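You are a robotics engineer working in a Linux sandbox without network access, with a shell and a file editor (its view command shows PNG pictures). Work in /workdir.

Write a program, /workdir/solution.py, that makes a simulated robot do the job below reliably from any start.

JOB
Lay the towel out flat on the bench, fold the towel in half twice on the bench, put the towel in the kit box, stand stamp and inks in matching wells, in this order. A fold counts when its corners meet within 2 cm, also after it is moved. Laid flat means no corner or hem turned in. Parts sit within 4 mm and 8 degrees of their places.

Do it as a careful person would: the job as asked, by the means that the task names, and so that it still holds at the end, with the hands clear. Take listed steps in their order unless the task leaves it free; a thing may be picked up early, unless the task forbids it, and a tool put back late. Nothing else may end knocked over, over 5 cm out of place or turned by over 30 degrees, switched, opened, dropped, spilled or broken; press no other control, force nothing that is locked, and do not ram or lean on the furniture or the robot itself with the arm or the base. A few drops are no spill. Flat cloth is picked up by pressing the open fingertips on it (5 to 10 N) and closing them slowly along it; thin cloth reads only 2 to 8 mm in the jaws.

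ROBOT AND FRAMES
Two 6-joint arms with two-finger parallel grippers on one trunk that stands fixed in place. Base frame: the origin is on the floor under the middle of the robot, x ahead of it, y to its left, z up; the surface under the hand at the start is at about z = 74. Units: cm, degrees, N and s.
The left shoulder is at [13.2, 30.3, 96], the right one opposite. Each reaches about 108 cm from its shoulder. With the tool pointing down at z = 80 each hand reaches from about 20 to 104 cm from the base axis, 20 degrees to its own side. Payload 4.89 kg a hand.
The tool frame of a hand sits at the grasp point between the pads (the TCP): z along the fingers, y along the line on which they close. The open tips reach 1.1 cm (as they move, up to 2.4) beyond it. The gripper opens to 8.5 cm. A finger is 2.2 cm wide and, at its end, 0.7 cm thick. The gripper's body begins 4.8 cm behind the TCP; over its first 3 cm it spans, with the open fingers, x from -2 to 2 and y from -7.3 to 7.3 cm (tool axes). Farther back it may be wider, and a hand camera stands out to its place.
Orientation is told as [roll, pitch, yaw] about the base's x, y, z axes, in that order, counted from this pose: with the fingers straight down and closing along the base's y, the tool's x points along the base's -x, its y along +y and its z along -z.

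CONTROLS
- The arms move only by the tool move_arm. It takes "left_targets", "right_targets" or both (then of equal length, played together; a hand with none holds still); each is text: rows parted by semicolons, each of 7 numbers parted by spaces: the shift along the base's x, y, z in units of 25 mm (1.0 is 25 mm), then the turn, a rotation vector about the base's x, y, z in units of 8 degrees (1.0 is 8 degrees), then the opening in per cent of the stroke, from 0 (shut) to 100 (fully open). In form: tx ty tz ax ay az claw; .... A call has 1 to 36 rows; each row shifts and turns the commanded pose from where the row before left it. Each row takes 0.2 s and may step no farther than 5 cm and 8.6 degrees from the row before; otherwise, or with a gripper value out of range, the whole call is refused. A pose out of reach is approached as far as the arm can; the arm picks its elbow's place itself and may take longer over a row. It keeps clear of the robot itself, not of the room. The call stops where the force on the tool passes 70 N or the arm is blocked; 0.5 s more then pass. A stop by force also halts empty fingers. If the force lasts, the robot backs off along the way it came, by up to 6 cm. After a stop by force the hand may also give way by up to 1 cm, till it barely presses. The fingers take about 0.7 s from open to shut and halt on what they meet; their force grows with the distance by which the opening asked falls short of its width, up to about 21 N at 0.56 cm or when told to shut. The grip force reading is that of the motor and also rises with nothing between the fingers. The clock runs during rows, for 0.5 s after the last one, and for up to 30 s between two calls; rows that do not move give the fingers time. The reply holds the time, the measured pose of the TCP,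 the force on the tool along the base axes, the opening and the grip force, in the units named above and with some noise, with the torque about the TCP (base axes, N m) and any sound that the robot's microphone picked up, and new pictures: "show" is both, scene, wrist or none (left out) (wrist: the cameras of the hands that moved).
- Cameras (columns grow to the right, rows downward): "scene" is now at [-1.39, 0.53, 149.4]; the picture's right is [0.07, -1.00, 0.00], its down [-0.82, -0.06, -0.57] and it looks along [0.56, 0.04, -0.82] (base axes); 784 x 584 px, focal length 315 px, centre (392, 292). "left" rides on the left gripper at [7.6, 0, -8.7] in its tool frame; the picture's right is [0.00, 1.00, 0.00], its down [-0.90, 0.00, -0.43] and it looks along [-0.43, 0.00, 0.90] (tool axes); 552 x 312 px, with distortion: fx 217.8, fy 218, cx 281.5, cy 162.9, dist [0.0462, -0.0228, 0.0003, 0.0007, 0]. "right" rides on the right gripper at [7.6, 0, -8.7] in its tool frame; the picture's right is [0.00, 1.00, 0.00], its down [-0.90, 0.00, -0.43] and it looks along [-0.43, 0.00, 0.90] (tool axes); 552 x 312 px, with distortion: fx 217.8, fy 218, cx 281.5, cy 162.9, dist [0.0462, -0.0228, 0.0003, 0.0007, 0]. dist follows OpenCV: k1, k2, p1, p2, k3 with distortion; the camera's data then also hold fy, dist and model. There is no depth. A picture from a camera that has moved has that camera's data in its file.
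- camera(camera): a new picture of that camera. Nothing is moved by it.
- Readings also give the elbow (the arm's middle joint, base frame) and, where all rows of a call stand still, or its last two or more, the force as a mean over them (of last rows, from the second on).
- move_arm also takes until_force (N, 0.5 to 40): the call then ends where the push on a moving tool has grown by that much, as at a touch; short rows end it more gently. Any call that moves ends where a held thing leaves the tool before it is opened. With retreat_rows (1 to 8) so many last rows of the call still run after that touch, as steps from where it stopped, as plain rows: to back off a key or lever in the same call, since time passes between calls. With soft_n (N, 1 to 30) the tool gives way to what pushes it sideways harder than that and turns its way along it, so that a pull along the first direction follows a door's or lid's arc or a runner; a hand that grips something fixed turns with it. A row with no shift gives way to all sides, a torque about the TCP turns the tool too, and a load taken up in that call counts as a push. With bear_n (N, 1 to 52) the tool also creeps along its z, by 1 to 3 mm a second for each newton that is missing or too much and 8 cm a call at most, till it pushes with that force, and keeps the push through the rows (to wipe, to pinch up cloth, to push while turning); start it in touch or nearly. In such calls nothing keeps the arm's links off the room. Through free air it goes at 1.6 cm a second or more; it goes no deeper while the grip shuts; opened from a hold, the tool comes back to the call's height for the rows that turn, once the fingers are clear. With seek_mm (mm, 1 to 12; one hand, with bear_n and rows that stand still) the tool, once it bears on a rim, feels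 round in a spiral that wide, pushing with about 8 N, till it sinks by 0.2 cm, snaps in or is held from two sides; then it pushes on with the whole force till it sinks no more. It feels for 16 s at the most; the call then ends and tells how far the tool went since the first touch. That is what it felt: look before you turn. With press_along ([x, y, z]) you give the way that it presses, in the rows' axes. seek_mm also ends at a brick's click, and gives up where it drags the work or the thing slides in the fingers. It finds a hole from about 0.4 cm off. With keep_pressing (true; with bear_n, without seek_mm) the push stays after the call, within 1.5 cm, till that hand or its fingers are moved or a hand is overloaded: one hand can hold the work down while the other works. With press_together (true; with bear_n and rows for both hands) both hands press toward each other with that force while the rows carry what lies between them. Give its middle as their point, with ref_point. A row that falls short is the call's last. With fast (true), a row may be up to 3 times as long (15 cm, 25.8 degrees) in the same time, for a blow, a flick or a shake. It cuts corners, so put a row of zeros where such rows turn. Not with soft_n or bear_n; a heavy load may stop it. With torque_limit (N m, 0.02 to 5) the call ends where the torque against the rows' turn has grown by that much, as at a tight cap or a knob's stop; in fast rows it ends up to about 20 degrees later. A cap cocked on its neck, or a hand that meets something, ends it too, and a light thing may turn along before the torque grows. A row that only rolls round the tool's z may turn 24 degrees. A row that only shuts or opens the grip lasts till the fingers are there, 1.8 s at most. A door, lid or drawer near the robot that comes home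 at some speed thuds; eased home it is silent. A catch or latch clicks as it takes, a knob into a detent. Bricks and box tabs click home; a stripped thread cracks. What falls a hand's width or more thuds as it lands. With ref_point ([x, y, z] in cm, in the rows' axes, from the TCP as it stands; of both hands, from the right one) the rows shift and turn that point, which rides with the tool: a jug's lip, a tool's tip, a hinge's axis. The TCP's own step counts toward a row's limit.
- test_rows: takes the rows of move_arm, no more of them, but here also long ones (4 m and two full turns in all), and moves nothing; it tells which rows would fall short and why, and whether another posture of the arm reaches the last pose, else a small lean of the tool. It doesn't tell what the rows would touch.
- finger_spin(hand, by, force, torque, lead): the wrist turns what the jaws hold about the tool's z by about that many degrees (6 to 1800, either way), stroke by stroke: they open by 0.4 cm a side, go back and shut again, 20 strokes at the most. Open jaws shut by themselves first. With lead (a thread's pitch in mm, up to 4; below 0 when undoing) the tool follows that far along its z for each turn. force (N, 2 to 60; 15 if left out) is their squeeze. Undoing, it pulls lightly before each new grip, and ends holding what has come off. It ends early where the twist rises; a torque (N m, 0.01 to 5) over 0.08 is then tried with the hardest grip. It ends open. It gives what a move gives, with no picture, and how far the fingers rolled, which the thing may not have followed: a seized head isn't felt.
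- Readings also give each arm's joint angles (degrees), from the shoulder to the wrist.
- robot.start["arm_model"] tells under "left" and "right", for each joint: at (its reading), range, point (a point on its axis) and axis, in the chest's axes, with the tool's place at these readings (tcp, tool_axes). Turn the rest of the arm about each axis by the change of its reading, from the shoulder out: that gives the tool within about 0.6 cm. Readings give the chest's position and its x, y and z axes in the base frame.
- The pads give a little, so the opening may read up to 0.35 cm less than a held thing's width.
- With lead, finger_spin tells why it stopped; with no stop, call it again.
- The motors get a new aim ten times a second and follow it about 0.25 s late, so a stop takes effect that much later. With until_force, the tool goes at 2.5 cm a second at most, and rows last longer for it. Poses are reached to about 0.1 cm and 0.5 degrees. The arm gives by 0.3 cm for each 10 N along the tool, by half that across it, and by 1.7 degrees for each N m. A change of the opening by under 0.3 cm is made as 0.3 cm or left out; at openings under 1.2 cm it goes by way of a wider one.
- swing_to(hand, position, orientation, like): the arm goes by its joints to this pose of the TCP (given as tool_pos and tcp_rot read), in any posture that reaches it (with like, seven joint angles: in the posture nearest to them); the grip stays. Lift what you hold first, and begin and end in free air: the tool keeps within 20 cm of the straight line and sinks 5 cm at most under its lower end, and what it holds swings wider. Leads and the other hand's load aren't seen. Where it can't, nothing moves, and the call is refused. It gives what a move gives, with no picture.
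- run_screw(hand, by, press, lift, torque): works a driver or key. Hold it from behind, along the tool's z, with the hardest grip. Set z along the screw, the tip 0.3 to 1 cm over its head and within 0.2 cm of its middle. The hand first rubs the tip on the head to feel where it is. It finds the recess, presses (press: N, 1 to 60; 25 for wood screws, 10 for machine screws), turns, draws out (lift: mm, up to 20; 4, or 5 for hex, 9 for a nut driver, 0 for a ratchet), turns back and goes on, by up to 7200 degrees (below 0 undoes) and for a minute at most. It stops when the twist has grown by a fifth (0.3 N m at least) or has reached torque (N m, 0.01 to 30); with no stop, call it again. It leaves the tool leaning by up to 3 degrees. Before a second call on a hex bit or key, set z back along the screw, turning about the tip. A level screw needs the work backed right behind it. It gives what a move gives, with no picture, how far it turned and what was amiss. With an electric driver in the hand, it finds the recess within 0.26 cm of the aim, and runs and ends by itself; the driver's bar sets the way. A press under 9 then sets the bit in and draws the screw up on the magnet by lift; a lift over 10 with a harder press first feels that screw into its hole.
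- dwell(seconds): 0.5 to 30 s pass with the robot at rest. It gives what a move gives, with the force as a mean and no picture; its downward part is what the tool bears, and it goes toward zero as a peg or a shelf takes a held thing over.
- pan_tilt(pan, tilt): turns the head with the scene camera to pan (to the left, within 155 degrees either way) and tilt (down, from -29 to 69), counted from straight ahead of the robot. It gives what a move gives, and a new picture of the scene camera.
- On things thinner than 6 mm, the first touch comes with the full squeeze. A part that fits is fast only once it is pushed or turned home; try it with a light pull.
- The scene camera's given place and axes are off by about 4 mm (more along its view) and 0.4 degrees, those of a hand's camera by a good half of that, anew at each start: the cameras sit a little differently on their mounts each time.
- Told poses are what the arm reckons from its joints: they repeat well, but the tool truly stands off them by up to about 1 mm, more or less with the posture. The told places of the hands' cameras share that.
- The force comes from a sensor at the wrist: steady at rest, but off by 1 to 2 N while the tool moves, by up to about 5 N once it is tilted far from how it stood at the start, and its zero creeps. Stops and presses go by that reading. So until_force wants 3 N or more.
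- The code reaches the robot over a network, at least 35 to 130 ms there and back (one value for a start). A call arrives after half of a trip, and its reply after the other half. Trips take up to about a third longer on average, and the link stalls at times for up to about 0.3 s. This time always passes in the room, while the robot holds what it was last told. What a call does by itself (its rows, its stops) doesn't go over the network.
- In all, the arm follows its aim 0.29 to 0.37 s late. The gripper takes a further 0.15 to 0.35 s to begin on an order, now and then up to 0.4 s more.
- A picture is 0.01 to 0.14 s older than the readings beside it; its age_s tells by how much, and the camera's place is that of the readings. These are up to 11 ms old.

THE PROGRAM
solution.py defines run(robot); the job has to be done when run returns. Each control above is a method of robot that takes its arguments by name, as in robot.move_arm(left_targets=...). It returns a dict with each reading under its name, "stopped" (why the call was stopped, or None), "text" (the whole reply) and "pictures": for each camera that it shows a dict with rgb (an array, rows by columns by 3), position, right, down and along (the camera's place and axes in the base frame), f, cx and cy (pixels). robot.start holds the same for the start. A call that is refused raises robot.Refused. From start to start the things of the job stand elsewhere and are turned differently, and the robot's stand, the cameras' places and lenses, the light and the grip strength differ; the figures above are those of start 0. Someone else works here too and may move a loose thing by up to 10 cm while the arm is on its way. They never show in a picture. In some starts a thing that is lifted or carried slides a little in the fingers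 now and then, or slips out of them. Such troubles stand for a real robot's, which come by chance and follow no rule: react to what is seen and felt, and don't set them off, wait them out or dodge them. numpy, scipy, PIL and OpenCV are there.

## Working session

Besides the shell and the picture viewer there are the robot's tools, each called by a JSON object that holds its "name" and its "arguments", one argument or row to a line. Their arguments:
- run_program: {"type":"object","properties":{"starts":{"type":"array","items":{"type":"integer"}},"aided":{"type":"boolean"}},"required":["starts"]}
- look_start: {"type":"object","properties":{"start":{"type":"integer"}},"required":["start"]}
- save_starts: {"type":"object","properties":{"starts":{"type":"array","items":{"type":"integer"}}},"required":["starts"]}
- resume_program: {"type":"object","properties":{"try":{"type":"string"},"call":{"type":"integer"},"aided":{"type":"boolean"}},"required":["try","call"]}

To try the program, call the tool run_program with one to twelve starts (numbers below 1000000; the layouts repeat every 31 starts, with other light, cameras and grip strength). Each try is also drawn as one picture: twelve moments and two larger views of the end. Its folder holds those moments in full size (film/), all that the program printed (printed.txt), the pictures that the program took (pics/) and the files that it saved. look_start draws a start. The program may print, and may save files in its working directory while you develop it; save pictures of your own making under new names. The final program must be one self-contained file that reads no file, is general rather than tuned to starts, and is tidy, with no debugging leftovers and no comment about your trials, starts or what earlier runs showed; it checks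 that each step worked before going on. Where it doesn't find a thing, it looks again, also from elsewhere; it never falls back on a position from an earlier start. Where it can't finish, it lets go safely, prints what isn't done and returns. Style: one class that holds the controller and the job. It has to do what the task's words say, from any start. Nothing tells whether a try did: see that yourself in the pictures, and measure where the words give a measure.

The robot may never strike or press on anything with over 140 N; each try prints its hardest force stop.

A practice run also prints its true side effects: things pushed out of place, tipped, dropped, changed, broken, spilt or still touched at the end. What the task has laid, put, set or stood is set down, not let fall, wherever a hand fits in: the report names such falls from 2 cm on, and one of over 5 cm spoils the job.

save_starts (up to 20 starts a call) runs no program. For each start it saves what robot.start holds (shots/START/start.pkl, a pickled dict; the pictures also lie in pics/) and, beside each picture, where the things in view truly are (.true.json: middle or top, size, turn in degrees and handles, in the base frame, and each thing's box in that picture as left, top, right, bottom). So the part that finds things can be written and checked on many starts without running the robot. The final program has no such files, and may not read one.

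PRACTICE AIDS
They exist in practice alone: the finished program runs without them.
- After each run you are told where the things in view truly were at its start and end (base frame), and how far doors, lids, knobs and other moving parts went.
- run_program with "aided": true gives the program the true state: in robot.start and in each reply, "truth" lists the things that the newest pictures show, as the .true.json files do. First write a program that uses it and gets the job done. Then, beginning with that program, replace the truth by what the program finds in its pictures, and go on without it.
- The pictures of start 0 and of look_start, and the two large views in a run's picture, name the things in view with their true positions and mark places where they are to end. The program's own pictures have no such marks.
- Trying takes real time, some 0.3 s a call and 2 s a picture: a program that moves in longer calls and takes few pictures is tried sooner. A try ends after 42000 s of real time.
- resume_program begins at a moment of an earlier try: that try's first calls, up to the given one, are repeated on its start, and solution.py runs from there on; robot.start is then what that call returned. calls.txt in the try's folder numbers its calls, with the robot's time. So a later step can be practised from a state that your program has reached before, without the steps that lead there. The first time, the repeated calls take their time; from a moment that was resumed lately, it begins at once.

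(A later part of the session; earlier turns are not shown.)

```bash
cd /workdir && cp -r src tmp/src_016 && cat > tmp/e.py <<'E'
import sys; sys.path.insert(0,'dev')
from ed import *
sub('00_head.py','from itertools import combinations, permutations','from itertools import combinations, permutations, product')
sub('00_head.py','BITES = (2.3, 4.6, 1.8, 5.6) ','BITES = (2.4, 4.2, 3.2, 5.4) ')
method('10_arm.py','room_between','''
    def room_between(self, poses, opening=4.0):
        """The clear distance between the two arms at these poses."""
        return self.apart(*(self.body(hand, poses[hand], opening) for hand in HANDS))

    @staticmethod
    def apart(first, second):
        distance = np.linalg.norm(first[:, None, :3] - second[None, :, :3], axis=2)
        return float((distance - first[:, None, 3] - second[None, :, 3]).min())

    def cheapest(self, options, opening):
        """Of each hand's options (a pose and a cost), the best that keep the arms apart, or None."""
        for choice in sorted(product(*options.values()), key=lambda both: sum(o.cost for o in both)):
            for hand, option in zip(options, choice):
                if not hasattr(option, "body"):
                    option.body = self.body(hand, option.pose, opening)
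            if len(choice) == 1 or self.apart(choice[0].body, choice[1].body) > ARM_GAP:
                return dict(zip(options, choice))
        return None

    def kept_apart(self, poses, opening=1.6):
        """The poses, leaning as it takes to keep clear of each other and of things on the bench."""
        changes = [np.zeros(2)] + [amount * self.toward(way) for amount in range(9, 73, 9)
                                   for way in range(0, 360, 30)]
        options = {hand: [] for hand in poses}
        for hand, change in product(poses, changes):
            pose = poses[hand] + [0, 0, 0, 0, *change]
            if (np.hypot(*pose[4:6]) <= MAX_LEAN and self.reachable(hand, pose)
                    and self.headroom(pose, opening) > 0.7):
                options[hand].append(SimpleNamespace(pose=pose, cost=change @ change))
        best = self.cheapest(options, opening)
        if best is None:
            raise RuntimeError("the hands have no room side by side")
        return {hand: option.pose for hand, option in best.items()}
''')
sub('00_head.py','ROOM = (','ARM_GAP = 2.5                   # least room between the two arms\nROOM = (')
f='50_towel_hold.py'
method(f,'plan_grip','''
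    def plan_grips(self, tips, bite=BITES[0], held=None):
        """The best way to pinch a tip with each of these hands, beside those `held`; or None."""
        options = {hand: list(self.grips_on(hand, tip, bite)) for hand, tip in tips.items()}
        options.update({hand: [grip] for hand, grip in (held or {}).items()})
        return self.cheapest(options, bite + 0.8)

    def grips_on(self, hand, tip, bite):
        """The ways to pinch a tip that leave the wrist free to turn it as far as planned.

        One finger stands on the cloth and the other sweeps the tip toward it.
        """
        now = self.pose(hand)[3]
        for swing in (0, 15, -15, 30, -30, 42, -42):
            out, turn = self.toward(self.heading(tip.out) + swing), tip.turn - swing
            across = self.leftward(out)
            middle = tip.point - 1.2 * (tip.out @ across) * across - (bite - 0.8) / 2 * out
            for pose in self.stances(hand, middle, out, 2.0, bite + 0.8):
                twist = abs(self.posture(hand, pose).twist + turn)
                if twist < WRIST_RANGE:
                    cost = (abs(swing) / 30 + (np.hypot(*pose[4:6]) / 30) ** 2 + twist / 600
                            + abs(pose[3] - now) / 900)
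                    yield SimpleNamespace(pose=pose, out=out, bite=bite, cost=cost, tip=tip,
                                          last_yaw=pose[3] + turn)
''')
method(f,'stances','''
    def stances(self, hand, middle, out, roll, opening):
        """The poses that set both fingertips on the bench round a point, one further `out`."""
        across = self.leftward(out)
        across *= np.sign(across @ (middle - self.arms[hand].base[:2]))
        for yaw in self.heading(out) + np.array([-90, 90]):
            lean = 0
            while lean < MAX_LEAN:
                heel = min(lean / 12, 1.0) * across
                pose = self.at(middle + heel, BENCH_Z, yaw, lean * across - roll * out)
                joints = self.posture(hand, self.shifted(pose, z=BENCH_Z + 2))
                if (joints.spare > 1.2 and abs(joints.twist) < WRIST_RANGE
                        and self.headroom(pose, opening) > 0.5):
                    yield self.unwound(hand, pose)
                lean += 10 if joints.spare > 1.2 or not lean else 2
''')
method(f,'close_up','''
    def close_up(self, grips):
        """For each hand, a closer look at the tip that it is about to pinch."""
        poses = {hand: self.viewpoint(hand, grip.tip.point - grip.tip.out, 22, [grip.pose[3]])
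                 for hand, grip in grips.items()}
        if len(poses) == 2 and self.room_between(poses, STROKE) < 8:
            poses = {hand: self.backed_off(hand, grip.pose, 11) for hand, grip in grips.items()}
            self.travel({hand: self.backed_off(hand, grip.pose, 24) for hand, grip in grips.items()})
        self.travel(poses, over=BENCH_Z + 8, opening=STROKE)
        return {hand: self.same_tip(self.silhouette([self.picture(hand)], grip.tip.point, 13, 0.07),
                                    grip.tip) for hand, grip in grips.items()}

    def backed_off(self, hand, pose, by):
        """A pose farther back along the fingers, and a little toward the arm's own side."""
        aside = SIDE[hand] * self.leftward(self.unit(pose[:2]))
        return pose + by * np.append(0.3 * np.append(aside, 0) - self.fingers_of(pose), [0, 0, 0])
''')
sub(f,'''        return min(tips, key=lambda other: other.blunt + self.gap(other.point, tip.point) / 3)
''','''        same = min(tips, key=lambda other: other.blunt + self.gap(other.point, tip.point) / 3)
        same.turn = tip.turn + self.wrap(self.heading(tip.out) - self.heading(same.out))
        return same
''')
sub(f,'{hand: grip.opening for hand','{hand: grip.bite + 0.8 for hand')
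method(f,'stance','''
    def stance_options(self, hand, middle, out, opening):
        """Level stances, cheaper the more upright they are and the less the hand has to turn."""
        return [SimpleNamespace(pose=pose, cost=np.hypot(*pose[4:6]) + abs(pose[3] - self.pose(hand)[3]) / 30)
                for pose in self.stances(hand, middle, out, 0.0, opening)]
''')
method(f,'iron','''
    def iron(self, corners):
        """Pin the cloth inside each corner with one finger and stroke the corner out with the other."""
        poses, spans = {}, {}
        for hand, corner in corners.items():
            depth = np.clip(2 * corner.missing + 2, 4.5, 7.5)
            pose = self.stance(hand, corner.point - depth / 2 * corner.out, corner.out, depth)
            if pose is not None:
                poses[hand], spans[hand] = self.shifted(pose, -depth / 2 * corner.out), depth - 0.7
        if poses:
            self.touch_down(poses, dict.fromkeys(poses, 0.0))
            self.stroke({hand: corners[hand].out for hand in poses}, spans, 4, 0, 8, 7)
            self.lift(poses, 9)
''')
method(f,'stance_options','''
    def stance(self, hand, middle, out, opening):
        """The most upright level stance, turned much as the hand is now; or None."""
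        return min(self.stances(hand, middle, out, 0.0, opening), default=None,
                   key=lambda pose: np.hypot(*pose[4:6]) + abs(pose[3] - self.pose(hand)[3]) / 30)
''')
sub(f,'''and all(self.plan_pair(shape, self.corners_of(shape)["far"]).values()))''','''and self.plan_pair(self.corners_of(shape)["far"]) is not None)''')
method(f,'draw_out','''
    def draw_out(self, shape):
        """Take the likeliest corner in the left hand and trail the towel out from it."""
        grips = [grip for tip in self.tips_of(shape) for grip in self.grips_on("left", tip, BITES[0])]
        if not grips:
            return self.slide(shape, self.site.centre - shape.centre)
        self.take({"left": min(grips, key=lambda grip: grip.tip.angle / 30 + 0.3 * grip.cost
                               - self.gap(grip.tip.point, shape.centre) / 8 + 2 * self.misses_at(grip.tip))})
        self.trail()
''')
method(f,'take','''
    def take(self, grips):
        """Look closely and pinch, again where a hand gets no firm hold.  Gives the grips made."""
        held = {}
        for bite in BITES:
            self.misses += [grip.tip.point for hand, grip in grips.items() if hand not in held]
            tips = self.close_up({hand: grip for hand, grip in grips.items() if hand not in held})
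            grips = self.plan_grips(tips, bite, held)
            if grips is None:
                break
            self.pinch({hand: grips[hand] for hand in tips})
            held = {hand: grip for hand, grip in grips.items()
                    if self.width(hand) > (0.155 if bite == BITES[0] else 0.12)}
            if len(held) == len(grips):
                self.misses = []
                return grips
            self.release({hand: grip.out for hand, grip in grips.items() if hand not in held})
        raise RuntimeError("a corner could not be pinched")
''')
method(f,'plan_pair','''
    def plan_pair(self, tips):
        """Grips on two tips, with the turn that each makes in laying the cloth out; or None."""
        across = self.unit(tips["left"].point - tips["right"].point)
        turn = self.wrap(self.heading(self.site.left) - self.heading(across))
        flipped = (tips["left"].out + tips["right"].out) @ self.leftward(across) < 0
        lasts = {hand: self.heading(across) - 90 + SIDE[hand] * (-45 if flipped else 135) for hand in HANDS}
        return self.plan_grips({hand: self.turning(tip, lasts[hand], turn) for hand, tip in tips.items()})

    def turning(self, tip, heading, further=0.0):
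        """A tip that is to be turned to point this way, and then further, while it is held."""
        return SimpleNamespace(**{**vars(tip), "turn": further + self.wrap(heading - self.heading(tip.out))})
''')
sub(f,'''self.plan_pair(shape, {"left": left, "right": right})
                if all(grips.values()) and self.room_between({h: g.pose for h, g in grips.items()}) > 3:''','''self.plan_pair({"left": left, "right": right})
                if grips:''')
sub(f,'grip.pose[3] + grip.turn for hand','grip.last_yaw for hand')
sub('40_towel_see.py','out=out[i], angle=angle[i],','out=out[i], angle=angle[i], turn=0.0,')
open('src/60_fold.py','w').write('''
    # ------------------------------------------------------------------ folding

    def fold_lengthwise(self, shape):
        """Bring the far corners over onto the near ones."""
        corners = self.corners_of(shape)
        grips = self.take(self.plan_pair(corners["far"]))
        self.carry(self.fold_paths(grips, corners["near"], 1.2), step=2.0, ease=3)
        self.release({hand: corner.out for hand, corner in corners["near"].items()})

    def fold_paths(self, grips, goals, height):
        """Arcs that take the pinched corners over onto their goals."""
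        starts = {hand: self.shifted(grip.pose, -(grip.bite + 0.8) / 2 * grip.out, BENCH_Z + 1.0)
                  for hand, grip in grips.items()}
        lasts = self.kept_apart({
            hand: self.at(goals[hand].point - (0.9 + 0.55 * grip.bite) * goals[hand].out,
                          BENCH_Z + height, grip.last_yaw, -35 * goals[hand].out)
            for hand, grip in grips.items()})
        span = self.gap(starts["left"], lasts["left"])
        stops = [self.kept_apart({hand: (1 - part) * starts[hand] + part * lasts[hand]
                                  + [0, 0, rise * span, 0, 0, 0] for hand in HANDS})
                 for part, rise in ((0.12, 0.15), (0.42, 0.36), (0.58, 0.36), (0.88, 0.15))]
        return {hand: [stop[hand] for stop in stops + [lasts]] for hand in HANDS}

    def plan_crosswise(self, shape, bite):
        """Grips on one end of the folded strip and their goals at the other; None if out of reach."""
        corners, plans = self.corners_of(shape), []
        for sides, end in product(permutations(("far", "near")), HANDS):
            goals = {hand: corners[side][OTHER[end]] for hand, side in zip(HANDS, sides)}
            grips = self.plan_grips({hand: self.turning(corners[side][end], self.heading(goals[hand].out))
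                                     for hand, side in zip(HANDS, sides)}, bite)
            try:
                paths = grips and self.fold_paths(grips, goals, 2.0)
            except RuntimeError:
                continue
            if grips:
                plans.append((sum(grips[hand].cost + paths[hand][-1][4:6] @ goals[hand].out / 20
                                  for hand in HANDS), grips, goals, paths, sides, end))
        return sorted(plans, key=lambda plan: plan[0])
''')
E
python3 tmp/e.py; dev/build.sh; cat > tmp/f.py <<'E'
import sys,time; sys.path.insert(0,'dev')
from off import *
def strip(j,a0=-17.2,a1=0,l0=-23.65,l1=23.65):
    c=np.array([j.on_site(a1,l1),j.on_site(a0,l1),j.on_site(a0,l0),j.on_site(a1,l0)])
    o=np.vstack([np.linspace(p,q,200) for p,q in zip(c,np.roll(c,-1,0))])
    return SimpleNamespace(outline=j.evened(o),centre=c.mean(0))
def room(j,grips,paths):
    P={h:[grips[h].pose]+paths[h] for h in HANDS}
    return round(min(j.room_between({h:(1-t)*P[h][i]+t*P[h][i+1] for h in HANDS},1) for i in range(len(P['left'])-1) for t in(.25,.5,.75,1)),1)
if __name__=='__main__':
  for s in (0,1,5,8,11,16,29):
    j=job(s); t=time.time(); pl=j.plan_crosswise(strip(j),4.2); print(s,round(time.time()-t,1))
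    for c,g,goals,paths,sides,end in pl:
        print('  ',round(c,1),sides[0],end,[(g[h].pose[3:].round().tolist(),round(j.wrap(j.heading(g[h].out)-j.heading(g[h].tip.out))),round(-paths[h][-1][4:]@goals[h].out)) for h in HANDS],room(j,g,paths),[round(j.room_between({h:j.backed_off(h,g[h].pose,b) for h in HANDS},8.5)) for b in(11,24)])
E
python3 tmp/f.py
```

```text
0 0.6
   -1.1 far right [([-93.0, -3.0, -26.0], 42, 35), ([135.0, 1.0, 1.0], 0, 37)] 3.6 [8, 21]
   0.1 far left [([135.0, -1.0, -1.0], 0, -8), ([45.0, 23.0, 20.0], 0, 35)] 5.0 [10, 20]
   0.5 near right [([-45.0, 16.0, -13.0], 0, 35), ([-135.0, -1.0, 1.0], 0, -26)] 2.7 [9, 18]
1 0.6
   -2.0 far left [([135.0, -1.0, -1.0], 0, 35), ([30.0, 22.0, 10.0], -15, 35)] 2.6 [7, 7]
   -1.8 far right [([-120.0, -12.0, -16.0], 15, 35), ([135.0, 1.0, 1.0], 0, 28)] 3.2 [9, 20]
   0.5 near right [([-45.0, 16.0, -13.0], 0, 35), ([45.0, -1.0, 1.0], 0, -26)] 4.3 [10, 20]
5 0.5
   -1.8 far right [([-120.0, -12.0, -16.0], 15, 35), ([135.0, 1.0, 1.0], 0, 28)] 3.6 [9, 21]
   -0.9 far left [([135.0, -1.0, -1.0], 0, 9), ([45.0, 21.0, 18.0], 0, 35)] 3.4 [9, 17]
8 0.6
   -0.9 near left [([-130.0, 2.0, -1.0], 0, 28), ([98.0, -5.0, 22.0], -42, 35)] 3.3 [7, 19]
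   0.1 near right [([-40.0, 24.0, -18.0], 0, 35), ([-130.0, -2.0, 1.0], 0, -9)] 4.0 [10, 20]
   0.4 far left [([140.0, -1.0, -2.0], 0, -24), ([50.0, 14.0, 14.0], 0, 35)] 3.3 [9, 18]
11 0.7
   -1.8 far right [([-105.0, -7.0, -19.0], 30, 35), ([135.0, 1.0, 1.0], 0, 37)] 2.9 [9, 20]
   -0.3 far left [([135.0, -1.0, -1.0], 0, 0), ([45.0, 23.0, 20.0], 0, 35)] 4.5 [10, 20]
   -0.1 near left [([-135.0, 1.0, -1.0], 0, 35), ([93.0, -4.0, 38.0], -42, 35)] 3.5 [10, 25]
   0.0 near right [([-45.0, 16.0, -13.0], 0, 35), ([-135.0, -1.0, 1.0], 0, -17)] 2.9 [9, 18]
16 0.5
   0.6 far left [([130.0, -2.0, -1.0], 0, -18), ([40.0, 24.0, 18.0], 0, 35)] 3.3 [10, 18]
   0.7 far right [([-98.0, -7.0, -37.0], 42, 28), ([130.0, 2.0, 1.0], 0, 26)] 3.4 [9, 25]
29 0.7
   -2.7 near left [([-135.0, 16.0, 13.0], 0, 35), ([135.0, -1.0, -1.0], 0, 35)] 2.8 [8, 15]
   -1.9 far right [([-105.0, -6.0, -15.0], 30, 35), ([135.0, 1.0, 1.0], 0, 35)] 3.8 [9, 19]
   -0.8 near right [([-45.0, 23.0, -20.0], 0, 35), ([-135.0, -1.0, 1.0], 0, 9)] 4.2 [10, 20]
   -0.4 far left [([135.0, -1.0, -1.0], 0, -8), ([45.0, 16.0, 13.0], 0, 35)] 3.0 [9, 17]
```

```bash
cd /workdir && cat > tmp/g.py <<'E'
import re,glob,numpy as np,collections
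R=collections.defaultdict(list)
for f in sorted(glob.glob('runs/016_*/log.txt')):
    L=open(f).read().split('>> FLAT')[1].split('\n'); P={}; span=None
    for l in L:
        for h,v in re.findall(r' ([lr])\[([^\]]*)\]',l): P[h]=np.array(eval(v))
        if re.match(r'\d+ t\d+ r\d+  ',l) and ' l[' in l and ' r[' not in l: span=np.linalg.norm(P['l'][:2]-P['r'][:2])
        if l.startswith('TRIAL') and span: R[l.split()[1]].append(round((47.3-span)/2**.5,1)); span=None
for k,v in R.items(): print(k,[float(x) for x in v])
E
python3 tmp/g.py
```

```text
4.2 [2.8, 3.5, 4.5, 3.3]
1.7 [-0.0, 1.7]
2.3 [1.6, 1.7, 1.8, 1.4, 0.3, 2.4, 1.3]
1.0 [1.7]
```

```bash
cd /workdir && python3 - <<'E'
import sys; sys.path.insert(0,'dev')
from ed import *
sub('60_fold.py','(0.9 + 0.55 * grip.bite)','(grip.bite - 0.4)')
E
cat >> dev/harness.py <<'E'
def gaps(j,tag):
    if 'towel' not in j.truth: return
    K=np.array(j.truth['towel']['own_corners']); d=lambda a,b:round(float(np.linalg.norm(K[a]-K[b])),1)
    A=np.array([[*j.site.ahead,0],[*j.site.left,0],[0,0,1]]); low=K[:,2].argmin()
    log('>> GAP',tag,j.n,'03/12',d(0,3),d(1,2),*(['01/23',d(0,1),d(2,3),'02/13',d(0,2),d(1,3),str(r1((K-[*K[low,:2],74.1])@A.T)).replace(' ','')] if d(0,1)<25 else [r1(A@(K[0]-K[3])),r1(A@(K[1]-K[2]))]),'top',round(j.truth['towel']['top_z']-74,1))
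E
cat > dev/w8.py <<'E'
@guarded
def run(j):
    j.survey(); log('>> @site',j.site.centre,j.site.angle)
    shape=j.lay_flat(); log('>> FLAT',j.n)
    j.fold_lengthwise(shape); shape=j.find_towel(); gaps(j,'fold1')
    C=j.corners_of(shape)['near']
    for c in C.values(): c.missing=2
    j.iron(C); shape=j.find_towel(); gaps(j,'ironed')
    _,grips,goals,_,sides,end=j.plan_crosswise(shape,4.2)[0]; log('>> plan',sides,end)
    tips=j.close_up(grips); grips=j.plan_grips(tips,4.2); j.pinch(grips); j.call('camera',camera='scene'); gaps(j,'pinched')
    paths=j.fold_paths(grips,goals,2.0)
    j.carry({h:p[:2] for h,p in paths.items()},step=2.0,ease=3,show='both'); gaps(j,'mid')
    j.carry({h:p[2:] for h,p in paths.items()},step=2.0,ease=3,show='both'); gaps(j,'down')
    j.release({h:goals[h].out for h in HANDS}); shape=j.find_towel(); gaps(j,'fold2')
    j.look_at(shape.centre,26)
    for h in HANDS:
        goals[h].missing=2.5; j.iron({h:goals[h]})
    shape=j.find_towel(); gaps(j,'ironed2'); j.look_at(shape.centre,26)
E
dev/build.sh dev/harness.py dev/w8.py
```

```text
(no output)
```

{"name": "run_program", "arguments": {
  "starts": [1,2,7,11,12,25,29,18],
  "aided": true
}}

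```text
start 1: the program ran to its end; ended at 388 s after 167 calls; force stops 0; side effects: none; picture: runs/017_start1/film.png
truly, at the start (base frame, cm): towel middle [75.6, 25.4, 76.8], its own corners [[71.7, 38.5, 74.1], [82.8, 27.7, 74.1], [62.9, 14.8, 74.1], [74.1, 34.4, 78.4]], 15% lying open; bench top [82.3, -29.5, 74.0], turned -90.0 degrees; kit box top [58.8, -21.2, 74.5], turned -90.0 degrees; dot stamp middle [59.9, -47.3, 77.6], turned -177.0 degrees; red ink pot middle [66.5, -47.0, 76.9], turned -87.0 degrees; yellow ink pot middle [53.4, -47.7, 76.9], turned -87.0 degrees; green ink pot middle [46.8, -48.0, 76.9], turned -87.0 degrees; blue ink pot middle [73.1, -46.6, 76.9], turned -87.0 degrees; ink tray middle [59.9, -47.3, 74.5], turned -87.0 degrees; kit box middle [58.8, -24.5, 75.8], turned -90.0 degrees
truly, at the end (base frame, cm): towel middle [55.8, 36.8, 74.5], its own corners [[51.5, 51.9, 74.7], [47.7, 45.0, 74.8], [47.4, 44.9, 74.2], [50.3, 48.5, 76.7]], 27% lying open; bench top [82.3, -29.5, 74.0], turned -90.0 degrees; kit box top [58.6, -21.7, 74.5], turned -89.0 degrees; dot stamp middle [59.9, -47.3, 77.6], turned -177.0 degrees; red ink pot middle [66.5, -47.0, 76.9], turned -87.0 degrees; yellow ink pot middle [53.4, -47.7, 76.9], turned -87.0 degrees; green ink pot middle [46.8, -48.0, 76.9], turned -87.0 degrees; blue ink pot middle [73.1, -46.6, 76.9], turned -87.0 degrees; kit box middle [58.7, -25.0, 75.8], turned -89.0 degrees; ink tray middle [59.9, -47.3, 74.5], turned -87.0 degrees

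start 2: the program ran to its end; ended at 126 s after 61 calls; force stops 0; side effects: none; picture: runs/017_start2/film.png
truly, at the start (base frame, cm): towel middle [64.0, 68.7, 76.2], its own corners [[56.5, 79.6, 74.1], [69.2, 70.8, 74.1], [53.1, 56.8, 74.2], [65.1, 79.3, 74.1]], 17% lying open; bench top [67.3, 10.5, 74.0], turned -90.0 degrees; kit box top [43.8, 18.8, 74.5], turned -90.0 degrees; dot stamp middle [47.8, -6.9, 77.6], turned 179.0 degrees; red ink pot middle [54.1, -6.0, 76.9], turned 98.0 degrees; yellow ink pot middle [41.2, -6.8, 76.9], turned -91.0 degrees; green ink pot middle [34.6, -6.7, 76.9], turned -91.0 degrees; blue ink pot middle [61.0, -7.2, 76.9], turned -91.0 degrees; ink tray middle [47.8, -6.9, 74.5], turned -91.0 degrees; kit box middle [43.8, 15.5, 75.8], turned -90.0 degrees
truly, at the end (base frame, cm): towel middle [64.1, 53.6, 74.6], its own corners [[48.1, 36.4, 77.2], [78.1, 50.6, 74.1], [72.9, 81.8, 74.1], [75.5, 39.4, 74.1]], 48% lying open; bench top [67.3, 10.5, 74.0], turned -90.0 degrees; kit box top [43.8, 18.8, 74.5], turned -90.0 degrees; blue ink pot middle [61.0, -7.2, 76.9], turned -91.0 degrees; kit box middle [43.8, 15.5, 75.8], turned -90.0 degrees
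EXC  RuntimeError(self.state["stopped"] or "a hand did not get to its place")
RuntimeError: a hand did not get to its place

start 7: the program ran to its end; ended at 555 s after 219 calls; force stops 0; side effects: none; picture: runs/017_start7/film.png
truly, at the start (base frame, cm): towel middle [60.6, 33.3, 76.6], its own corners [[58.7, 46.6, 74.1], [66.7, 32.7, 74.1], [50.8, 26.0, 74.1], [65.0, 42.7, 76.1]], 16% lying open; bench top [77.3, -24.5, 74.0], turned -90.0 degrees; kit box top [53.8, -16.2, 74.5], turned -90.0 degrees; dot stamp middle [56.8, -43.5, 77.6], turned -176.0 degrees; red ink pot middle [63.4, -43.1, 76.9], turned -86.0 degrees; yellow ink pot middle [50.3, -44.0, 76.9], turned -86.0 degrees; green ink pot middle [43.7, -44.4, 76.9], turned -86.0 degrees; blue ink pot middle [70.0, -42.6, 76.9], turned -86.0 degrees; ink tray middle [56.8, -43.5, 74.5], turned -86.0 degrees; kit box middle [53.8, -19.5, 75.8], turned -90.0 degrees; yellow t-shirt middle [72.0, -82.5, 76.2], its own corners (two of the hem, then the upper outer ends) [[67.0, -84.8, 74.3], [72.4, -81.9, 74.2], [75.3, -88.7, 74.1], [67.6, -71.0, 74.1]], the middle of its top edge [76.6, -79.0, 74.2], 22% lying open
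truly, at the end (base frame, cm): towel middle [44.4, 5.6, 74.8], its own corners [[40.5, -2.5, 76.9], [35.3, -2.6, 74.5], [33.9, -2.0, 74.7], [41.9, -1.4, 74.7]], 24% lying open; bench top [77.3, -24.5, 74.0], turned -90.0 degrees; kit box top [53.8, -16.2, 74.5], turned -90.0 degrees; dot stamp middle [56.8, -43.5, 77.6], turned -176.0 degrees; red ink pot middle [63.4, -43.1, 76.9], turned -86.0 degrees; yellow ink pot middle [50.3, -44.0, 76.9], turned -86.0 degrees; green ink pot middle [43.7, -44.4, 76.9], turned -86.0 degrees; blue ink pot middle [70.0, -42.6, 76.9], turned -86.0 degrees; ink tray middle [56.8, -43.5, 74.5], turned -86.0 degrees; kit box middle [53.8, -19.5, 75.8], turned -90.0 degrees

start 11: the program ran to its end; ended at 532 s after 232 calls; force stops 0; side effects: none; picture: runs/017_start11/film.png
truly, at the start (base frame, cm): towel middle [51.0, 49.5, 76.4], its own corners [[47.1, 62.4, 74.2], [57.1, 50.6, 74.1], [39.1, 42.3, 74.1], [48.7, 59.0, 77.1]], 17% lying open; bench top [62.3, -9.5, 74.0], turned -90.0 degrees; kit box top [38.8, -1.2, 74.5], turned -90.0 degrees; dot stamp middle [43.6, -28.6, 77.6], turned 178.0 degrees; red ink pot middle [50.6, -30.0, 76.9], turned -94.0 degrees; yellow ink pot middle [37.0, -28.3, 76.9], turned -92.0 degrees; green ink pot middle [30.4, -28.1, 76.9], turned -92.0 degrees; blue ink pot middle [56.8, -29.2, 76.9], turned -92.0 degrees; ink tray middle [43.6, -28.6, 74.5], turned -92.0 degrees; kit box middle [38.8, -4.5, 75.8], turned -90.0 degrees
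truly, at the end (base frame, cm): towel middle [65.2, 26.2, 74.7], its own corners [[57.2, 34.9, 74.4], [58.6, 39.4, 76.2], [57.7, 36.5, 76.4], [59.4, 35.7, 74.1]], 24% lying open; bench top [62.3, -9.5, 74.0], turned -90.0 degrees; kit box top [38.8, -1.2, 74.5], turned -90.0 degrees; dot stamp middle [43.6, -28.6, 77.6], turned 178.0 degrees; red ink pot middle [50.6, -30.0, 76.9], turned -94.0 degrees; yellow ink pot middle [37.0, -28.3, 76.9], turned -92.0 degrees; green ink pot middle [30.4, -28.1, 76.9], turned -92.0 degrees; blue ink pot middle [56.8, -29.2, 76.9], turned -92.0 degrees; ink tray middle [43.6, -28.6, 74.5], turned -92.0 degrees; yellow t-shirt middle [57.0, -67.5, 76.2], its own corners (two of the hem, then the upper outer ends) [[51.9, -69.8, 74.3], [57.4, -66.9, 74.2], [60.2, -73.7, 74.1], [52.6, -56.0, 74.1]], the middle of its top edge [61.5, -64.0, 74.2], 22% lying open; kit box middle [38.8, -4.5, 75.8], turned -90.0 degrees

start 12: the program ran to its end; ended at 305 s after 140 calls; force stops 0; side effects: none; picture: runs/017_start12/film.png
truly, at the start (base frame, cm): towel middle [57.1, 67.9, 76.3], its own corners [[51.2, 80.2, 74.1], [62.8, 69.7, 74.1], [49.2, 58.2, 74.5], [58.3, 79.4, 75.4]], 19% lying open; bench top [62.3, 10.5, 74.0], turned -90.0 degrees; kit box top [38.8, 18.8, 74.5], turned -90.0 degrees; dot stamp middle [40.7, -8.0, 77.6], turned -177.0 degrees; red ink pot middle [47.3, -7.6, 76.9], turned -87.0 degrees; yellow ink pot middle [34.1, -8.3, 76.9], turned -87.0 degrees; green ink pot middle [27.5, -8.6, 76.9], turned -87.0 degrees; blue ink pot middle [53.9, -7.3, 76.9], turned -87.0 degrees; kit box middle [38.8, 15.5, 75.8], turned -90.0 degrees; ink tray middle [40.7, -8.0, 74.5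], turned -87.0 degrees
truly, at the end (base frame, cm): towel middle [66.8, -18.4, 74.8], its own corners [[60.3, -26.8, 74.5], [58.2, -26.1, 74.4], [58.2, -27.0, 74.1], [61.8, -27.3, 74.5]], 23% lying open; red ink pot middle [47.3, -7.6, 76.9], turned -87.0 degrees; yellow ink pot middle [34.1, -8.3, 76.9], turned -87.0 degrees; green ink pot middle [27.5, -8.6, 76.9], turned -87.0 degrees; blue ink pot middle [53.9, -7.3, 76.9], turned -87.0 degrees; yellow t-shirt middle [57.0, -47.5, 76.2], its own corners (two of the hem, then the upper outer ends) [[51.9, -49.8, 74.3], [57.4, -46.9, 74.2], [60.2, -53.7, 74.1], [52.6, -36.0, 74.1]], the middle of its top edge [61.5, -44.0, 74.2], 22% lying open; ink tray middle [40.7, -8.0, 74.5], turned -87.0 degrees
EXC  RuntimeError(self.state["stopped"] or "a hand did not get to its place")
RuntimeError: a hand did not get to its place

start 25: the program ran to its end; ended at 362 s after 155 calls; force stops 0; side effects: none; picture: runs/017_start25/film.png
truly, at the start (base frame, cm): towel middle [76.7, 16.5, 76.3], its own corners [[73.8, 28.4, 74.1], [82.9, 17.0, 74.1], [65.1, 9.1, 74.1], [75.8, 28.2, 74.4]], 16% lying open; bench top [82.3, -39.5, 74.0], turned -90.0 degrees; kit box top [58.8, -31.2, 74.5], turned -90.0 degrees; dot stamp middle [60.2, -56.6, 77.6], turned 173.0 degrees; red ink pot middle [66.8, -57.3, 76.9], turned -97.0 degrees; yellow ink pot middle [53.7, -55.8, 76.9], turned -97.0 degrees; green ink pot middle [48.0, -56.3, 76.9], turned -50.0 degrees; blue ink pot middle [73.3, -58.1, 76.9], turned -97.0 degrees; kit box middle [58.8, -34.5, 75.8], turned -90.0 degrees; ink tray middle [60.2, -56.6, 74.5], turned -97.0 degrees
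truly, at the end (base frame, cm): towel middle [52.3, 7.5, 74.3], its own corners [[46.0, -16.3, 74.1], [43.2, 30.1, 74.7], [42.5, 30.1, 75.5], [47.4, -14.4, 75.4]], 50% lying open; bench top [82.3, -39.5, 74.0], turned -90.0 degrees; dot stamp middle [60.2, -56.6, 77.6], turned 173.0 degrees; red ink pot middle [66.8, -57.3, 76.9], turned -97.0 degrees; blue ink pot middle [73.3, -58.1, 76.9], turned -97.0 degrees; kit box middle [58.7, -34.7, 75.8], turned -89.0 degrees; ink tray middle [60.2, -56.6, 74.5], turned -97.0 degrees
EXC  RuntimeError(self.state["stopped"] or "a hand did not get to its place")
RuntimeError: a hand did not get to its place

start 29: the program ran to its end; ended at 426 s after 191 calls; force stops 0; side effects: none; picture: runs/017_start29/film.png
truly, at the start (base frame, cm): towel middle [75.5, 8.5, 76.5], its own corners [[66.1, 18.9, 74.1], [80.6, 13.0, 74.1], [66.6, -3.4, 74.1], [73.0, 19.3, 76.6]], 18% lying open; bench top [87.3, -54.5, 74.0], turned -90.0 degrees; kit box top [63.8, -46.2, 74.5], turned -90.0 degrees; dot stamp middle [68.6, -71.1, 77.6], turned -175.0 degrees; red ink pot middle [76.4, -71.1, 76.9], turned -84.0 degrees; yellow ink pot middle [62.0, -71.6, 76.9], turned -85.0 degrees; green ink pot middle [55.4, -72.2, 76.9], turned -85.0 degrees; blue ink pot middle [81.7, -70.1, 76.9], turned -85.0 degrees; kit box middle [63.8, -49.5, 75.8], turned -90.0 degrees; ink tray middle [68.6, -71.1, 74.5], turned -85.0 degrees
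truly, at the end (base frame, cm): towel middle [58.0, -23.8, 74.7], its own corners [[49.5, -32.0, 74.4], [49.3, -31.5, 77.6], [50.1, -33.5, 78.9], [49.9, -31.6, 74.6]], 23% lying open; kit box top [63.6, -46.8, 74.5], turned -88.0 degrees; kit box middle [63.6, -50.1, 75.8], turned -88.0 degrees
EXC  RuntimeError(self.state["stopped"] or "a hand did not get to its place")
RuntimeError: a hand did not get to its place

start 18: the program ran to its end; ended at 438 s after 194 calls; force stops 1, the hardest at 77 N; side effects: none; picture: runs/017_start18/film.png
truly, at the start (base frame, cm): towel middle [58.1, 75.2, 76.6], its own corners [[51.2, 87.0, 74.1], [63.3, 77.6, 74.1], [46.7, 65.7, 74.1], [54.4, 84.2, 78.3]], 18% lying open; bench top [72.3, 15.5, 74.0], turned -90.0 degrees; kit box top [48.8, 23.8, 74.5], turned -90.0 degrees; dot stamp middle [51.6, -2.9, 77.6], turned -175.0 degrees; red ink pot middle [58.2, -2.4, 76.9], turned -85.0 degrees; yellow ink pot middle [46.3, -4.6, 76.9], turned -68.0 degrees; green ink pot middle [38.4, -4.0, 76.9], turned -85.0 degrees; blue ink pot middle [64.7, -1.8, 76.9], turned -85.0 degrees; ink tray middle [51.6, -2.9, 74.5], turned -85.0 degrees; kit box middle [48.8, 20.5, 75.8], turned -90.0 degrees
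truly, at the end (base frame, cm): towel middle [76.8, 16.4, 74.7], its own corners [[68.5, 25.2, 74.7], [70.7, 24.0, 77.0], [71.9, 23.8, 76.5], [68.2, 25.0, 74.7]], 23% lying open; bench top [72.3, 15.5, 74.0], turned -90.0 degrees; kit box top [48.8, 23.8, 74.5], turned -90.0 degrees; dot stamp middle [51.6, -2.9, 77.6], turned -175.0 degrees; red ink pot middle [58.2, -2.4, 76.9], turned -85.0 degrees; yellow ink pot middle [46.3, -4.6, 76.9], turned -68.0 degrees; green ink pot middle [38.4, -4.0, 76.9], turned -85.0 degrees; blue ink pot middle [64.7, -1.8, 76.9], turned -85.0 degrees; kit box middle [48.8, 20.5, 75.8], turned -90.0 degrees; ink tray middle [51.6, -2.9, 74.5], turned -85.0 degrees
EXC imit at 77 N (the readings are from after the stop) (hand on the other arm); the commanded pose is now the measured one
```

```bash
cd /workdir && for s in 1 7 11 12 18 25 29; do echo "== $s"; sed -n '/>> FLAT/,$p' runs/017_start$s/log.txt | grep -E '^>> (GAP (fold|iron|pinch|down)|plan|FLAT)' | cut -c4- | sed 's/GAP //'; done; for s in 2 12 25 29 18; do echo "-- $s"; grep -B3 Traceback runs/017_start$s/log.txt | head -3| cut -c1-230; done; rm tmp/a.png; python3 dev/mont.py tmp/a.png 6 0.7 $(for s in 1 7 11 12 18 29; do ls runs/017_start$s/v*.png | tail -$([ $s -lt 12 ] && echo 4 || echo 3) | tail -3; done)
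```

```text
== 1
FLAT 99
fold1 122 03/12 2.5 1.4 [0.6, 1.0, 2.2] [1.2, -0.5, 0.5] top 2.3
ironed 132 03/12 0.9 0.9 [0.1, 0.2, 0.9] [0.6, -0.1, 0.6] top 1.5
plan ('far', 'near') right
pinched 142 03/12 3.0 0.8 [0.2, -0.2, 3.0] [0.5, -0.1, 0.6] top 4.4
down 144 03/12 2.7 0.9 01/23 3.4 2.9 02/13 3.8 2.3 [[0.9,-3.2,2.8],[0.6,-0.1,1.5],[0.0,0.0,0.9],[2.5,-1.4,1.6]] top 4.2
fold2 151 03/12 3.2 0.9 01/23 5.2 3.9 02/13 5.6 3.4 [[2.3,-4.7,2.8],[0.7,0.0,1.3],[0.0,0.0,0.7],[3.1,-2.4,0.7]] top 3.7
ironed2 165 03/12 4.1 0.7 01/23 7.9 5.3 02/13 8.1 4.8 [[4.1,7.0,0.6],[0.3,0.1,0.7],[0.0,0.0,0.1],[2.9,3.6,2.6]] top 2.7
== 7
FLAT 162
fold1 178 03/12 0.6 2.1 [-0.5, -0.2, 0.2] [1.9, -0.9, 0.0] top 1.7
ironed 188 03/12 0.6 1.9 [-0.4, -0.4, 0.1] [1.7, -0.7, -0.5] top 1.4
plan ('far', 'near') left
pinched 198 03/12 1.6 2.0 [-0.6, -0.6, 1.3] [1.8, -0.6, -0.5] top 3.5
down 200 03/12 2.1 1.9 01/23 3.8 5.0 02/13 4.5 3.6 [[1.9,1.1,3.3],[0.0,0.0,0.2],[-1.7,0.6,0.7],[3.2,1.0,1.6]] top 4.2
fold2 205 03/12 3.4 1.9 01/23 5.1 8.3 02/13 6.8 6.6 [[4.6,-1.1,2.0],[0.0,0.0,0.2],[-1.8,0.6,0.6],[6.5,1.3,0.6]] top 5.1
ironed2 217 03/12 2.8 1.5 01/23 5.7 8.0 02/13 7.0 6.7 [[5.2,0.1,2.8],[0.0,0.0,0.4],[-1.4,0.6,0.6],[6.6,1.2,0.6]] top 4.7
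== 11
FLAT 166
fold1 187 03/12 3.7 1.7 [-1.1, -3.0, 1.9] [1.3, 0.2, 1.1] top 2.0
ironed 197 03/12 3.0 1.4 [-1.9, -1.7, 1.5] [1.0, 0.1, 1.0] top 1.8
plan ('far', 'near') right
pinched 207 03/12 2.9 2.4 [-1.8, -1.7, 1.5] [-0.2, 0.1, 2.4] top 3.7
down 209 03/12 2.5 2.6 01/23 3.3 3.3 02/13 3.8 3.9 [[-1.8,-1.3,1.2],[0.4,-1.4,3.6],[1.9,-2.2,1.6],[0.0,0.0,0.0]] top 3.7
fold2 216 03/12 2.4 3.9 01/23 3.5 3.9 02/13 2.9 4.1 [[-2.1,-1.0,0.7],[-2.1,1.4,3.2],[-0.9,-2.3,3.0],[0.0,0.0,0.0]] top 5.1
ironed2 230 03/12 2.4 3.0 01/23 5.0 3.0 02/13 2.6 4.3 [[-2.2,-0.8,0.3],[-0.8,3.7,2.1],[-1.7,0.8,2.3],[0.0,0.0,0.0]] top 4.1
== 12
FLAT 99
fold1 114 03/12 0.9 0.8 [0.8, 0.4, 0.2] [0.3, 0.6, 0.5] top 1.0
ironed 125 03/12 1.0 1.0 [0.7, 0.7, 0.2] [0.0, 0.9, 0.4] top 0.9
plan ('near', 'far') left
pinched 135 03/12 0.9 1.0 [0.6, 0.4, 0.5] [0.1, 0.9, 0.4] top 3.4
down 137 03/12 0.8 0.9 01/23 4.3 5.0 02/13 4.6 4.8 [[4.0,0.5,2.3],[0.1,0.8,0.4],[0.0,0.0,0.0],[4.5,-0.1,2.1]] top 3.8
== 18
FLAT 157
fold1 170 03/12 0.8 0.5 [-0.1, -0.8, -0.1] [0.5, -0.1, 0.0] top 1.8
ironed 179 03/12 0.5 0.9 [0.3, 0.4, 0.0] [-0.2, 0.9, -0.2] top 0.8
plan ('near', 'far') right
pinched 189 03/12 0.4 2.1 [0.3, 0.3, 0.0] [-0.4, 0.4, 2.0] top 3.8
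down 191 03/12 0.4 2.3 01/23 3.8 3.7 02/13 3.7 3.7 [[0.0,0.0,0.8],[1.5,-1.5,3.9],[2.8,-2.0,2.1],[-0.3,-0.3,0.9]] top 4.4
== 25
FLAT 143
== 29
FLAT 143
fold1 166 03/12 0.4 1.2 [-0.2, -0.3, 0.2] [1.1, 0.1, -0.5] top 1.8
ironed 176 03/12 0.5 1.1 [-0.2, -0.5, 0.1] [1.1, 0.0, -0.3] top 1.8
plan ('near', 'far') left
pinched 186 03/12 0.6 2.5 [-0.3, -0.5, 0.1] [0.9, 1.0, -2.1] top 4.6
down 188 03/12 0.6 2.5 01/23 3.7 4.3 02/13 4.4 3.3 [[0.0,0.0,0.3],[2.0,2.2,2.5],[1.5,0.7,4.4],[0.2,0.6,0.3]] top 4.8
-- 2
>> put_down done 60
61 t126 r361 travel/make_way/park  r[49.0,41.0,79.2,97.8,33.4,7.0] F[-2.8,-2.0,1.0] w3.04 
>> find_towel FAILED at 61 a hand did not get to its place
-- 12
   TOWEL  [[60.3,-26.8,74.5],[58.2,-26.1,74.4],[58.2,-27.0,74.1],[61.8,-27.3,74.5]] 0.23 77.8
140 t305 r882 travel/make_way/park  r[62.6,-33.2,93.5,23.0,-4.4,5.6] F[0.2,0.3,0.4] w1.65 
>> find_towel FAILED at 140 a hand did not get to its place
-- 25
   TOWEL  [[46.0,-16.3,74.1],[43.2,30.0,74.9],[42.6,29.7,75.8],[47.4,-14.4,75.4]] 0.5 75.8
155 t362 r833 find_towel/look_at/travel  l[45.3,30.3,76.0,-134.4,25.7,-23.8] F[-0.7,-0.1,-2.6] w8.47 
>> find_towel FAILED at 155 a hand did not get to its place
-- 29
   TOWEL  [[49.5,-32.0,74.4],[49.3,-31.5,77.6],[50.1,-33.5,78.9],[49.9,-31.6,74.6]] 0.23 79.6
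191 t426 r1286 travel/make_way/park  r[65.3,-32.5,86.0,41.9,-3.7,3.1] F[-0.3,0.9,0.4] w1.63 
>> find_towel FAILED at 191 a hand did not get to its place
-- 18
   TOWEL  [[68.5,25.2,74.7],[70.7,24.0,77.0],[71.9,23.8,76.5],[68.2,25.0,74.7]] 0.23 78.5
194 t438 r1190 travel/make_way/park  r[81.8,16.8,88.0,-49.6,21.4,9.4] F[1.7,2.1,-0.5] w1.55 stopped in row 5 (left hand): the force on the tool passed its limit at 77 N (the readings
>> find_towel FAILED at 194 stopped in row 5 (left hand): the force on the tool passed its limit at 77 N (the readings
```

View /workdir/tmp/a.png

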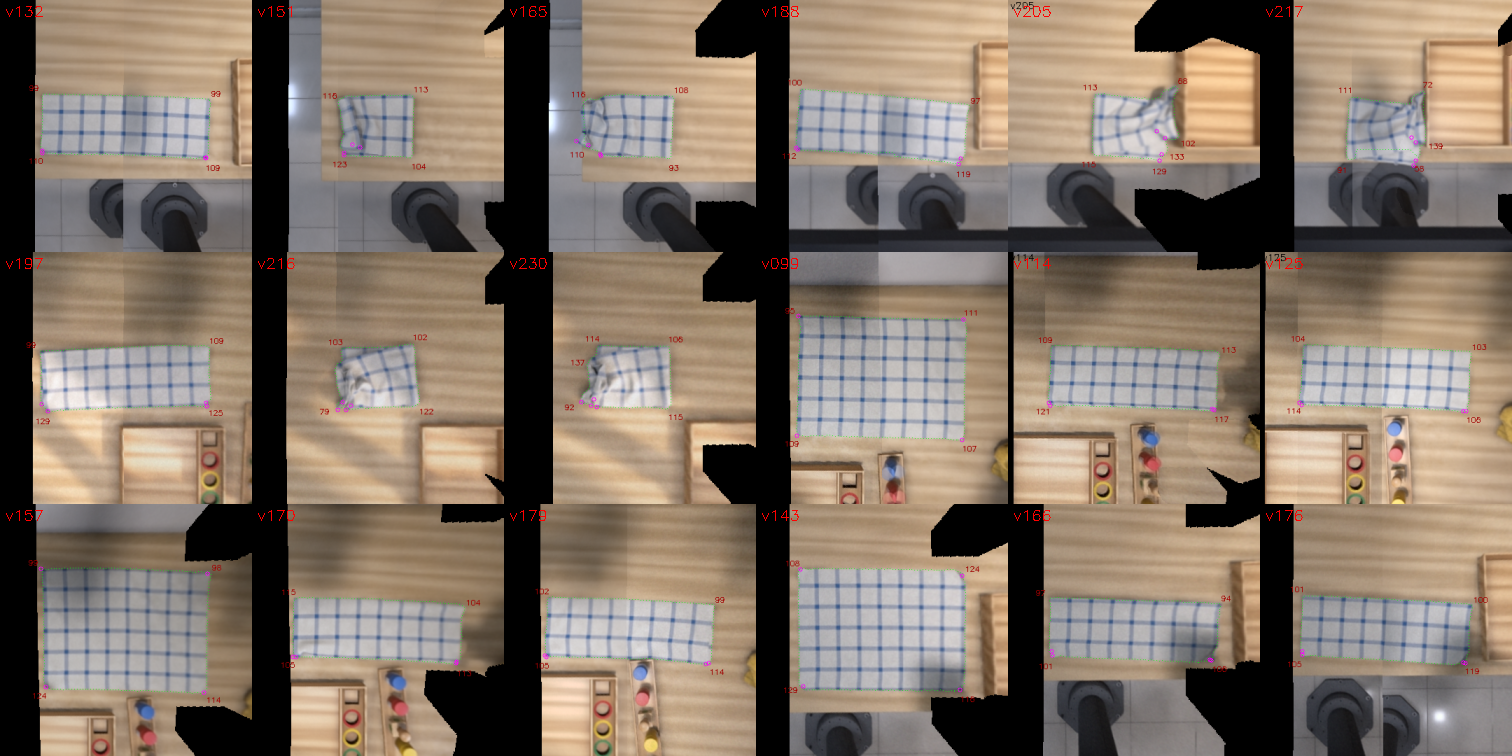

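```bash
cd /workdir && cat > dev/rep.py <<'E'
import sys,re; sys.path.insert(0,'dev'); from t5 import recs
for a in sys.argv[1:]:
    run,ns=a.split(':'); R={r[0]:r[2] for r in recs('runs/'+run)}
    for n in map(int,ns.split(',')):
        s=R[n]; print(run,n,' | '.join(l for l in s['text'].split('\n') if not re.match(r'(time|chest|head|(left|right)_)',l))[:420],s['left_joint angles'],s['right_joint angles'])
E
python3 dev/rep.py 017_start25:152,154,155 017_start2:58,59,61 017_start12:140 017_start29:191; grep -E '^(5[3-9]|60) |FAILED' runs/017_start2/log.txt | cut -c1-200;  grep -E '^15[2-4] ' runs/017_start25/log.txt | cut -c1-200; python3 -c "
import pickle; m=pickle.load(open('shots/0/start.pkl','rb'))['arm_model']['left']; print(m['range'])"
```

```text
017_start25 152 left hand out of reach, approached as far as the arm can: row 23 (row 23: the arm would meet the robot's body; short by 0.4 cm and 1.0 degrees) | left joints allow a turn about the tool's z of: [20.0, -330.0] | right joints allow a turn about the tool's z of: [110.0, -230.0] [-25.7, 26.9, 0.0, 159.0, 200.2, 57.9, -155.9] [10.1, 23.1, 0.0, 135.9, 169.9, 74.7, 56.7]
017_start25 154 left hand out of reach, approached as far as the arm can: row 1 (row 1: the arm would meet the robot's body; short by 1.3 cm and 1.0 degrees) | left joints allow a turn about the tool's z of: [20.0, -330.0] | right joints allow a turn about the tool's z of: [120.0, -230.0] [-25.7, 27.0, 0.0, 159.1, 200.4, 57.8, -155.9] [8.7, 21.7, 0.0, 137.8, 170.3, 74.4, 55.1]
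017_start25 155 left hand out of reach, approached as far as the arm can: row 1 (row 1: the arm would meet the robot's body; short by 1.7 cm and 0.0 degrees) | left joints allow a turn about the tool's z of: [20.0, -330.0] [-25.7, 25.5, 0.0, 159.2, 199.1, 57.8, -155.9] [8.8, 21.8, 0.0, 137.7, 170.3, 74.5, 55.1]
017_start2 58 left joints allow a turn about the tool's z of: [130.0, -210.0] | right joints allow a turn about the tool's z of: [210.0, -130.0] [-48.2, 60.1, 0.0, 51.5, 89.1, 63.0, -43.1] [61.4, 67.8, 0.0, 48.0, 139.5, 115.4, -41.9]
017_start2 59 left joints allow a turn about the tool's z of: [130.0, -210.0] | right joints allow a turn about the tool's z of: [210.0, -130.0] [-48.2, 60.1, 0.0, 51.5, 89.1, 63.0, -43.1] [61.4, 67.8, 0.0, 48.0, 139.6, 115.4, -41.9]
017_start2 61 right hand out of reach, approached as far as the arm can: row 1 (row 1: the arm would meet the other arm; short by 1.9 cm and 0.0 degrees) | right joints allow a turn about the tool's z of: [210.0, -130.0] [-48.2, 57.0, 0.0, 49.2, 83.7, 63.0, -43.1] [61.4, 66.1, 0.0, 48.0, 137.9, 115.4, -41.9]
017_start12 140 right hand out of reach, approached as far as the arm can: row 6 (row 6: the arm would meet the other arm; short by 2.6 cm and 4.0 degrees) | right joints allow a turn about the tool's z of: [0.0, -10.0] | stops so far: 1 [48.6, 66.3, 0.0, 30.5, 95.3, 103.9, 1.5] [-7.1, 16.0, 0.0, 98.2, 109.3, 84.9, -30.3]
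017_start29 191 right hand out of reach, approached as far as the arm can: row 2 (row 2: the arm would meet the other arm; short by 3.2 cm and 3.0 degrees) | right joints allow a turn about the tool's z of: [220.0, -120.0] [52.3, 57.9, 0.0, 43.3, 99.5, 93.5, 3.1] [-5.0, 24.1, 0.0, 99.3, 119.4, 87.2, -47.1]
53 t102 r257 take/pinch/lift  r[57.2,47.0,75.7,-74.1,-6.5,34.9] F[0.0,-0.3,0.9] w0.92 
54 t108 r285 lay_flat/spread/carry  l[83.0,68.6,112.4,55.1,2.8,0.9] F[-0.2,-0.1,0.0] w0.2 r[59.7,35.3,112.4,54.9,14.4,20.9] F[-0.9,-1.4,0.0] w0.96 
55 t112 r300 lay_flat/spread  l[86.8,74.0,112.3,55.3,12.4,5.3] F[-1.0,-1.8,0.2] w0.2 r[59.7,35.4,112.4,54.8,14.5,21.0] F[-0.2,0.0,0.1] w0.96 stopped in row 15 (left hand): the force on the tool change
56 t115 r315 lay_flat/spread/carry  l[101.8,60.2,109.9,55.0,29.8,6.1] F[-0.9,-2.1,-0.5] w0.2 r[75.4,22.5,109.9,55.1,17.8,16.6] F[-1.4,0.3,0.6] w0.96 
57 t120 r339 lay_flat/spread/carry  l[73.9,79.7,76.5,10.4,6.8,-34.0] F[1.0,-0.8,-0.3] w0.2 r[49.0,41.1,78.0,98.0,33.5,6.9] F[-2.0,-1.3,0.8] w0.32 
>> spread FAILED at 57 a hand did not get to its place
58 t122 r350 lay_flat/put_down  l[74.0,79.7,77.0,10.5,6.7,-33.9] F[0.5,-0.8,-0.8] w0.2 r[49.0,41.0,77.0,97.8,33.4,7.0] F[-2.7,-1.0,1.2] w0.32 
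59 t124 r356 lay_flat/put_down/set_jaws  l[74.0,79.7,77.0,10.5,6.7,-33.9] F[1.2,-0.1,-0.6] w3.0 r[49.0,41.0,77.0,97.8,33.4,7.0] F[-3.0,-1.7,0.9] w3.04 
60 t125 r359 lay_flat/put_down  l[74.0,79.7,82.5,10.5,6.7,-33.8] F[1.4,0.1,-1.0] w3.0 r[49.0,41.0,79.0,97.8,33.4,7.0] F[-2.9,-1.4,0.1] w3.04 
>> find_towel FAILED at 61 a hand did not get to its place
152 t358 r815 fold_lengthwise/carry  l[45.4,30.4,75.5,-134.4,25.5,-23.7] F[0.4,-7.1,-2.0] w0.17 r[47.2,-14.0,75.2,-45.2,7.9,17.0] F[-0.2,7.7,0.7] w0.24 
153 t360 r826 fold_lengthwise/release/set_jaws  l[45.3,30.3,75.6,-134.4,25.6,-23.7] F[-0.9,0.4,-2.7] w1.57 r[47.1,-13.9,75.2,-45.0,7.8,17.5] F[0.1,0.1,0.4] w1.65 
154 t361 r829 fold_lengthwise/release  l[45.3,30.3,75.6,-134.4,25.5,-23.8] F[-0.8,0.0,-2.7] w1.57 r[46.5,-15.0,75.5,-44.9,8.0,17.1] F[0.2,0.1,-0.2] w1.65 
[[-170.0, 170.0], [-95.0, 112.0], [0.0, 0.0], [2.0, 164.0], [-66.0, 273.0], [-170.0, 170.0], [-175.0, 175.0]]
```

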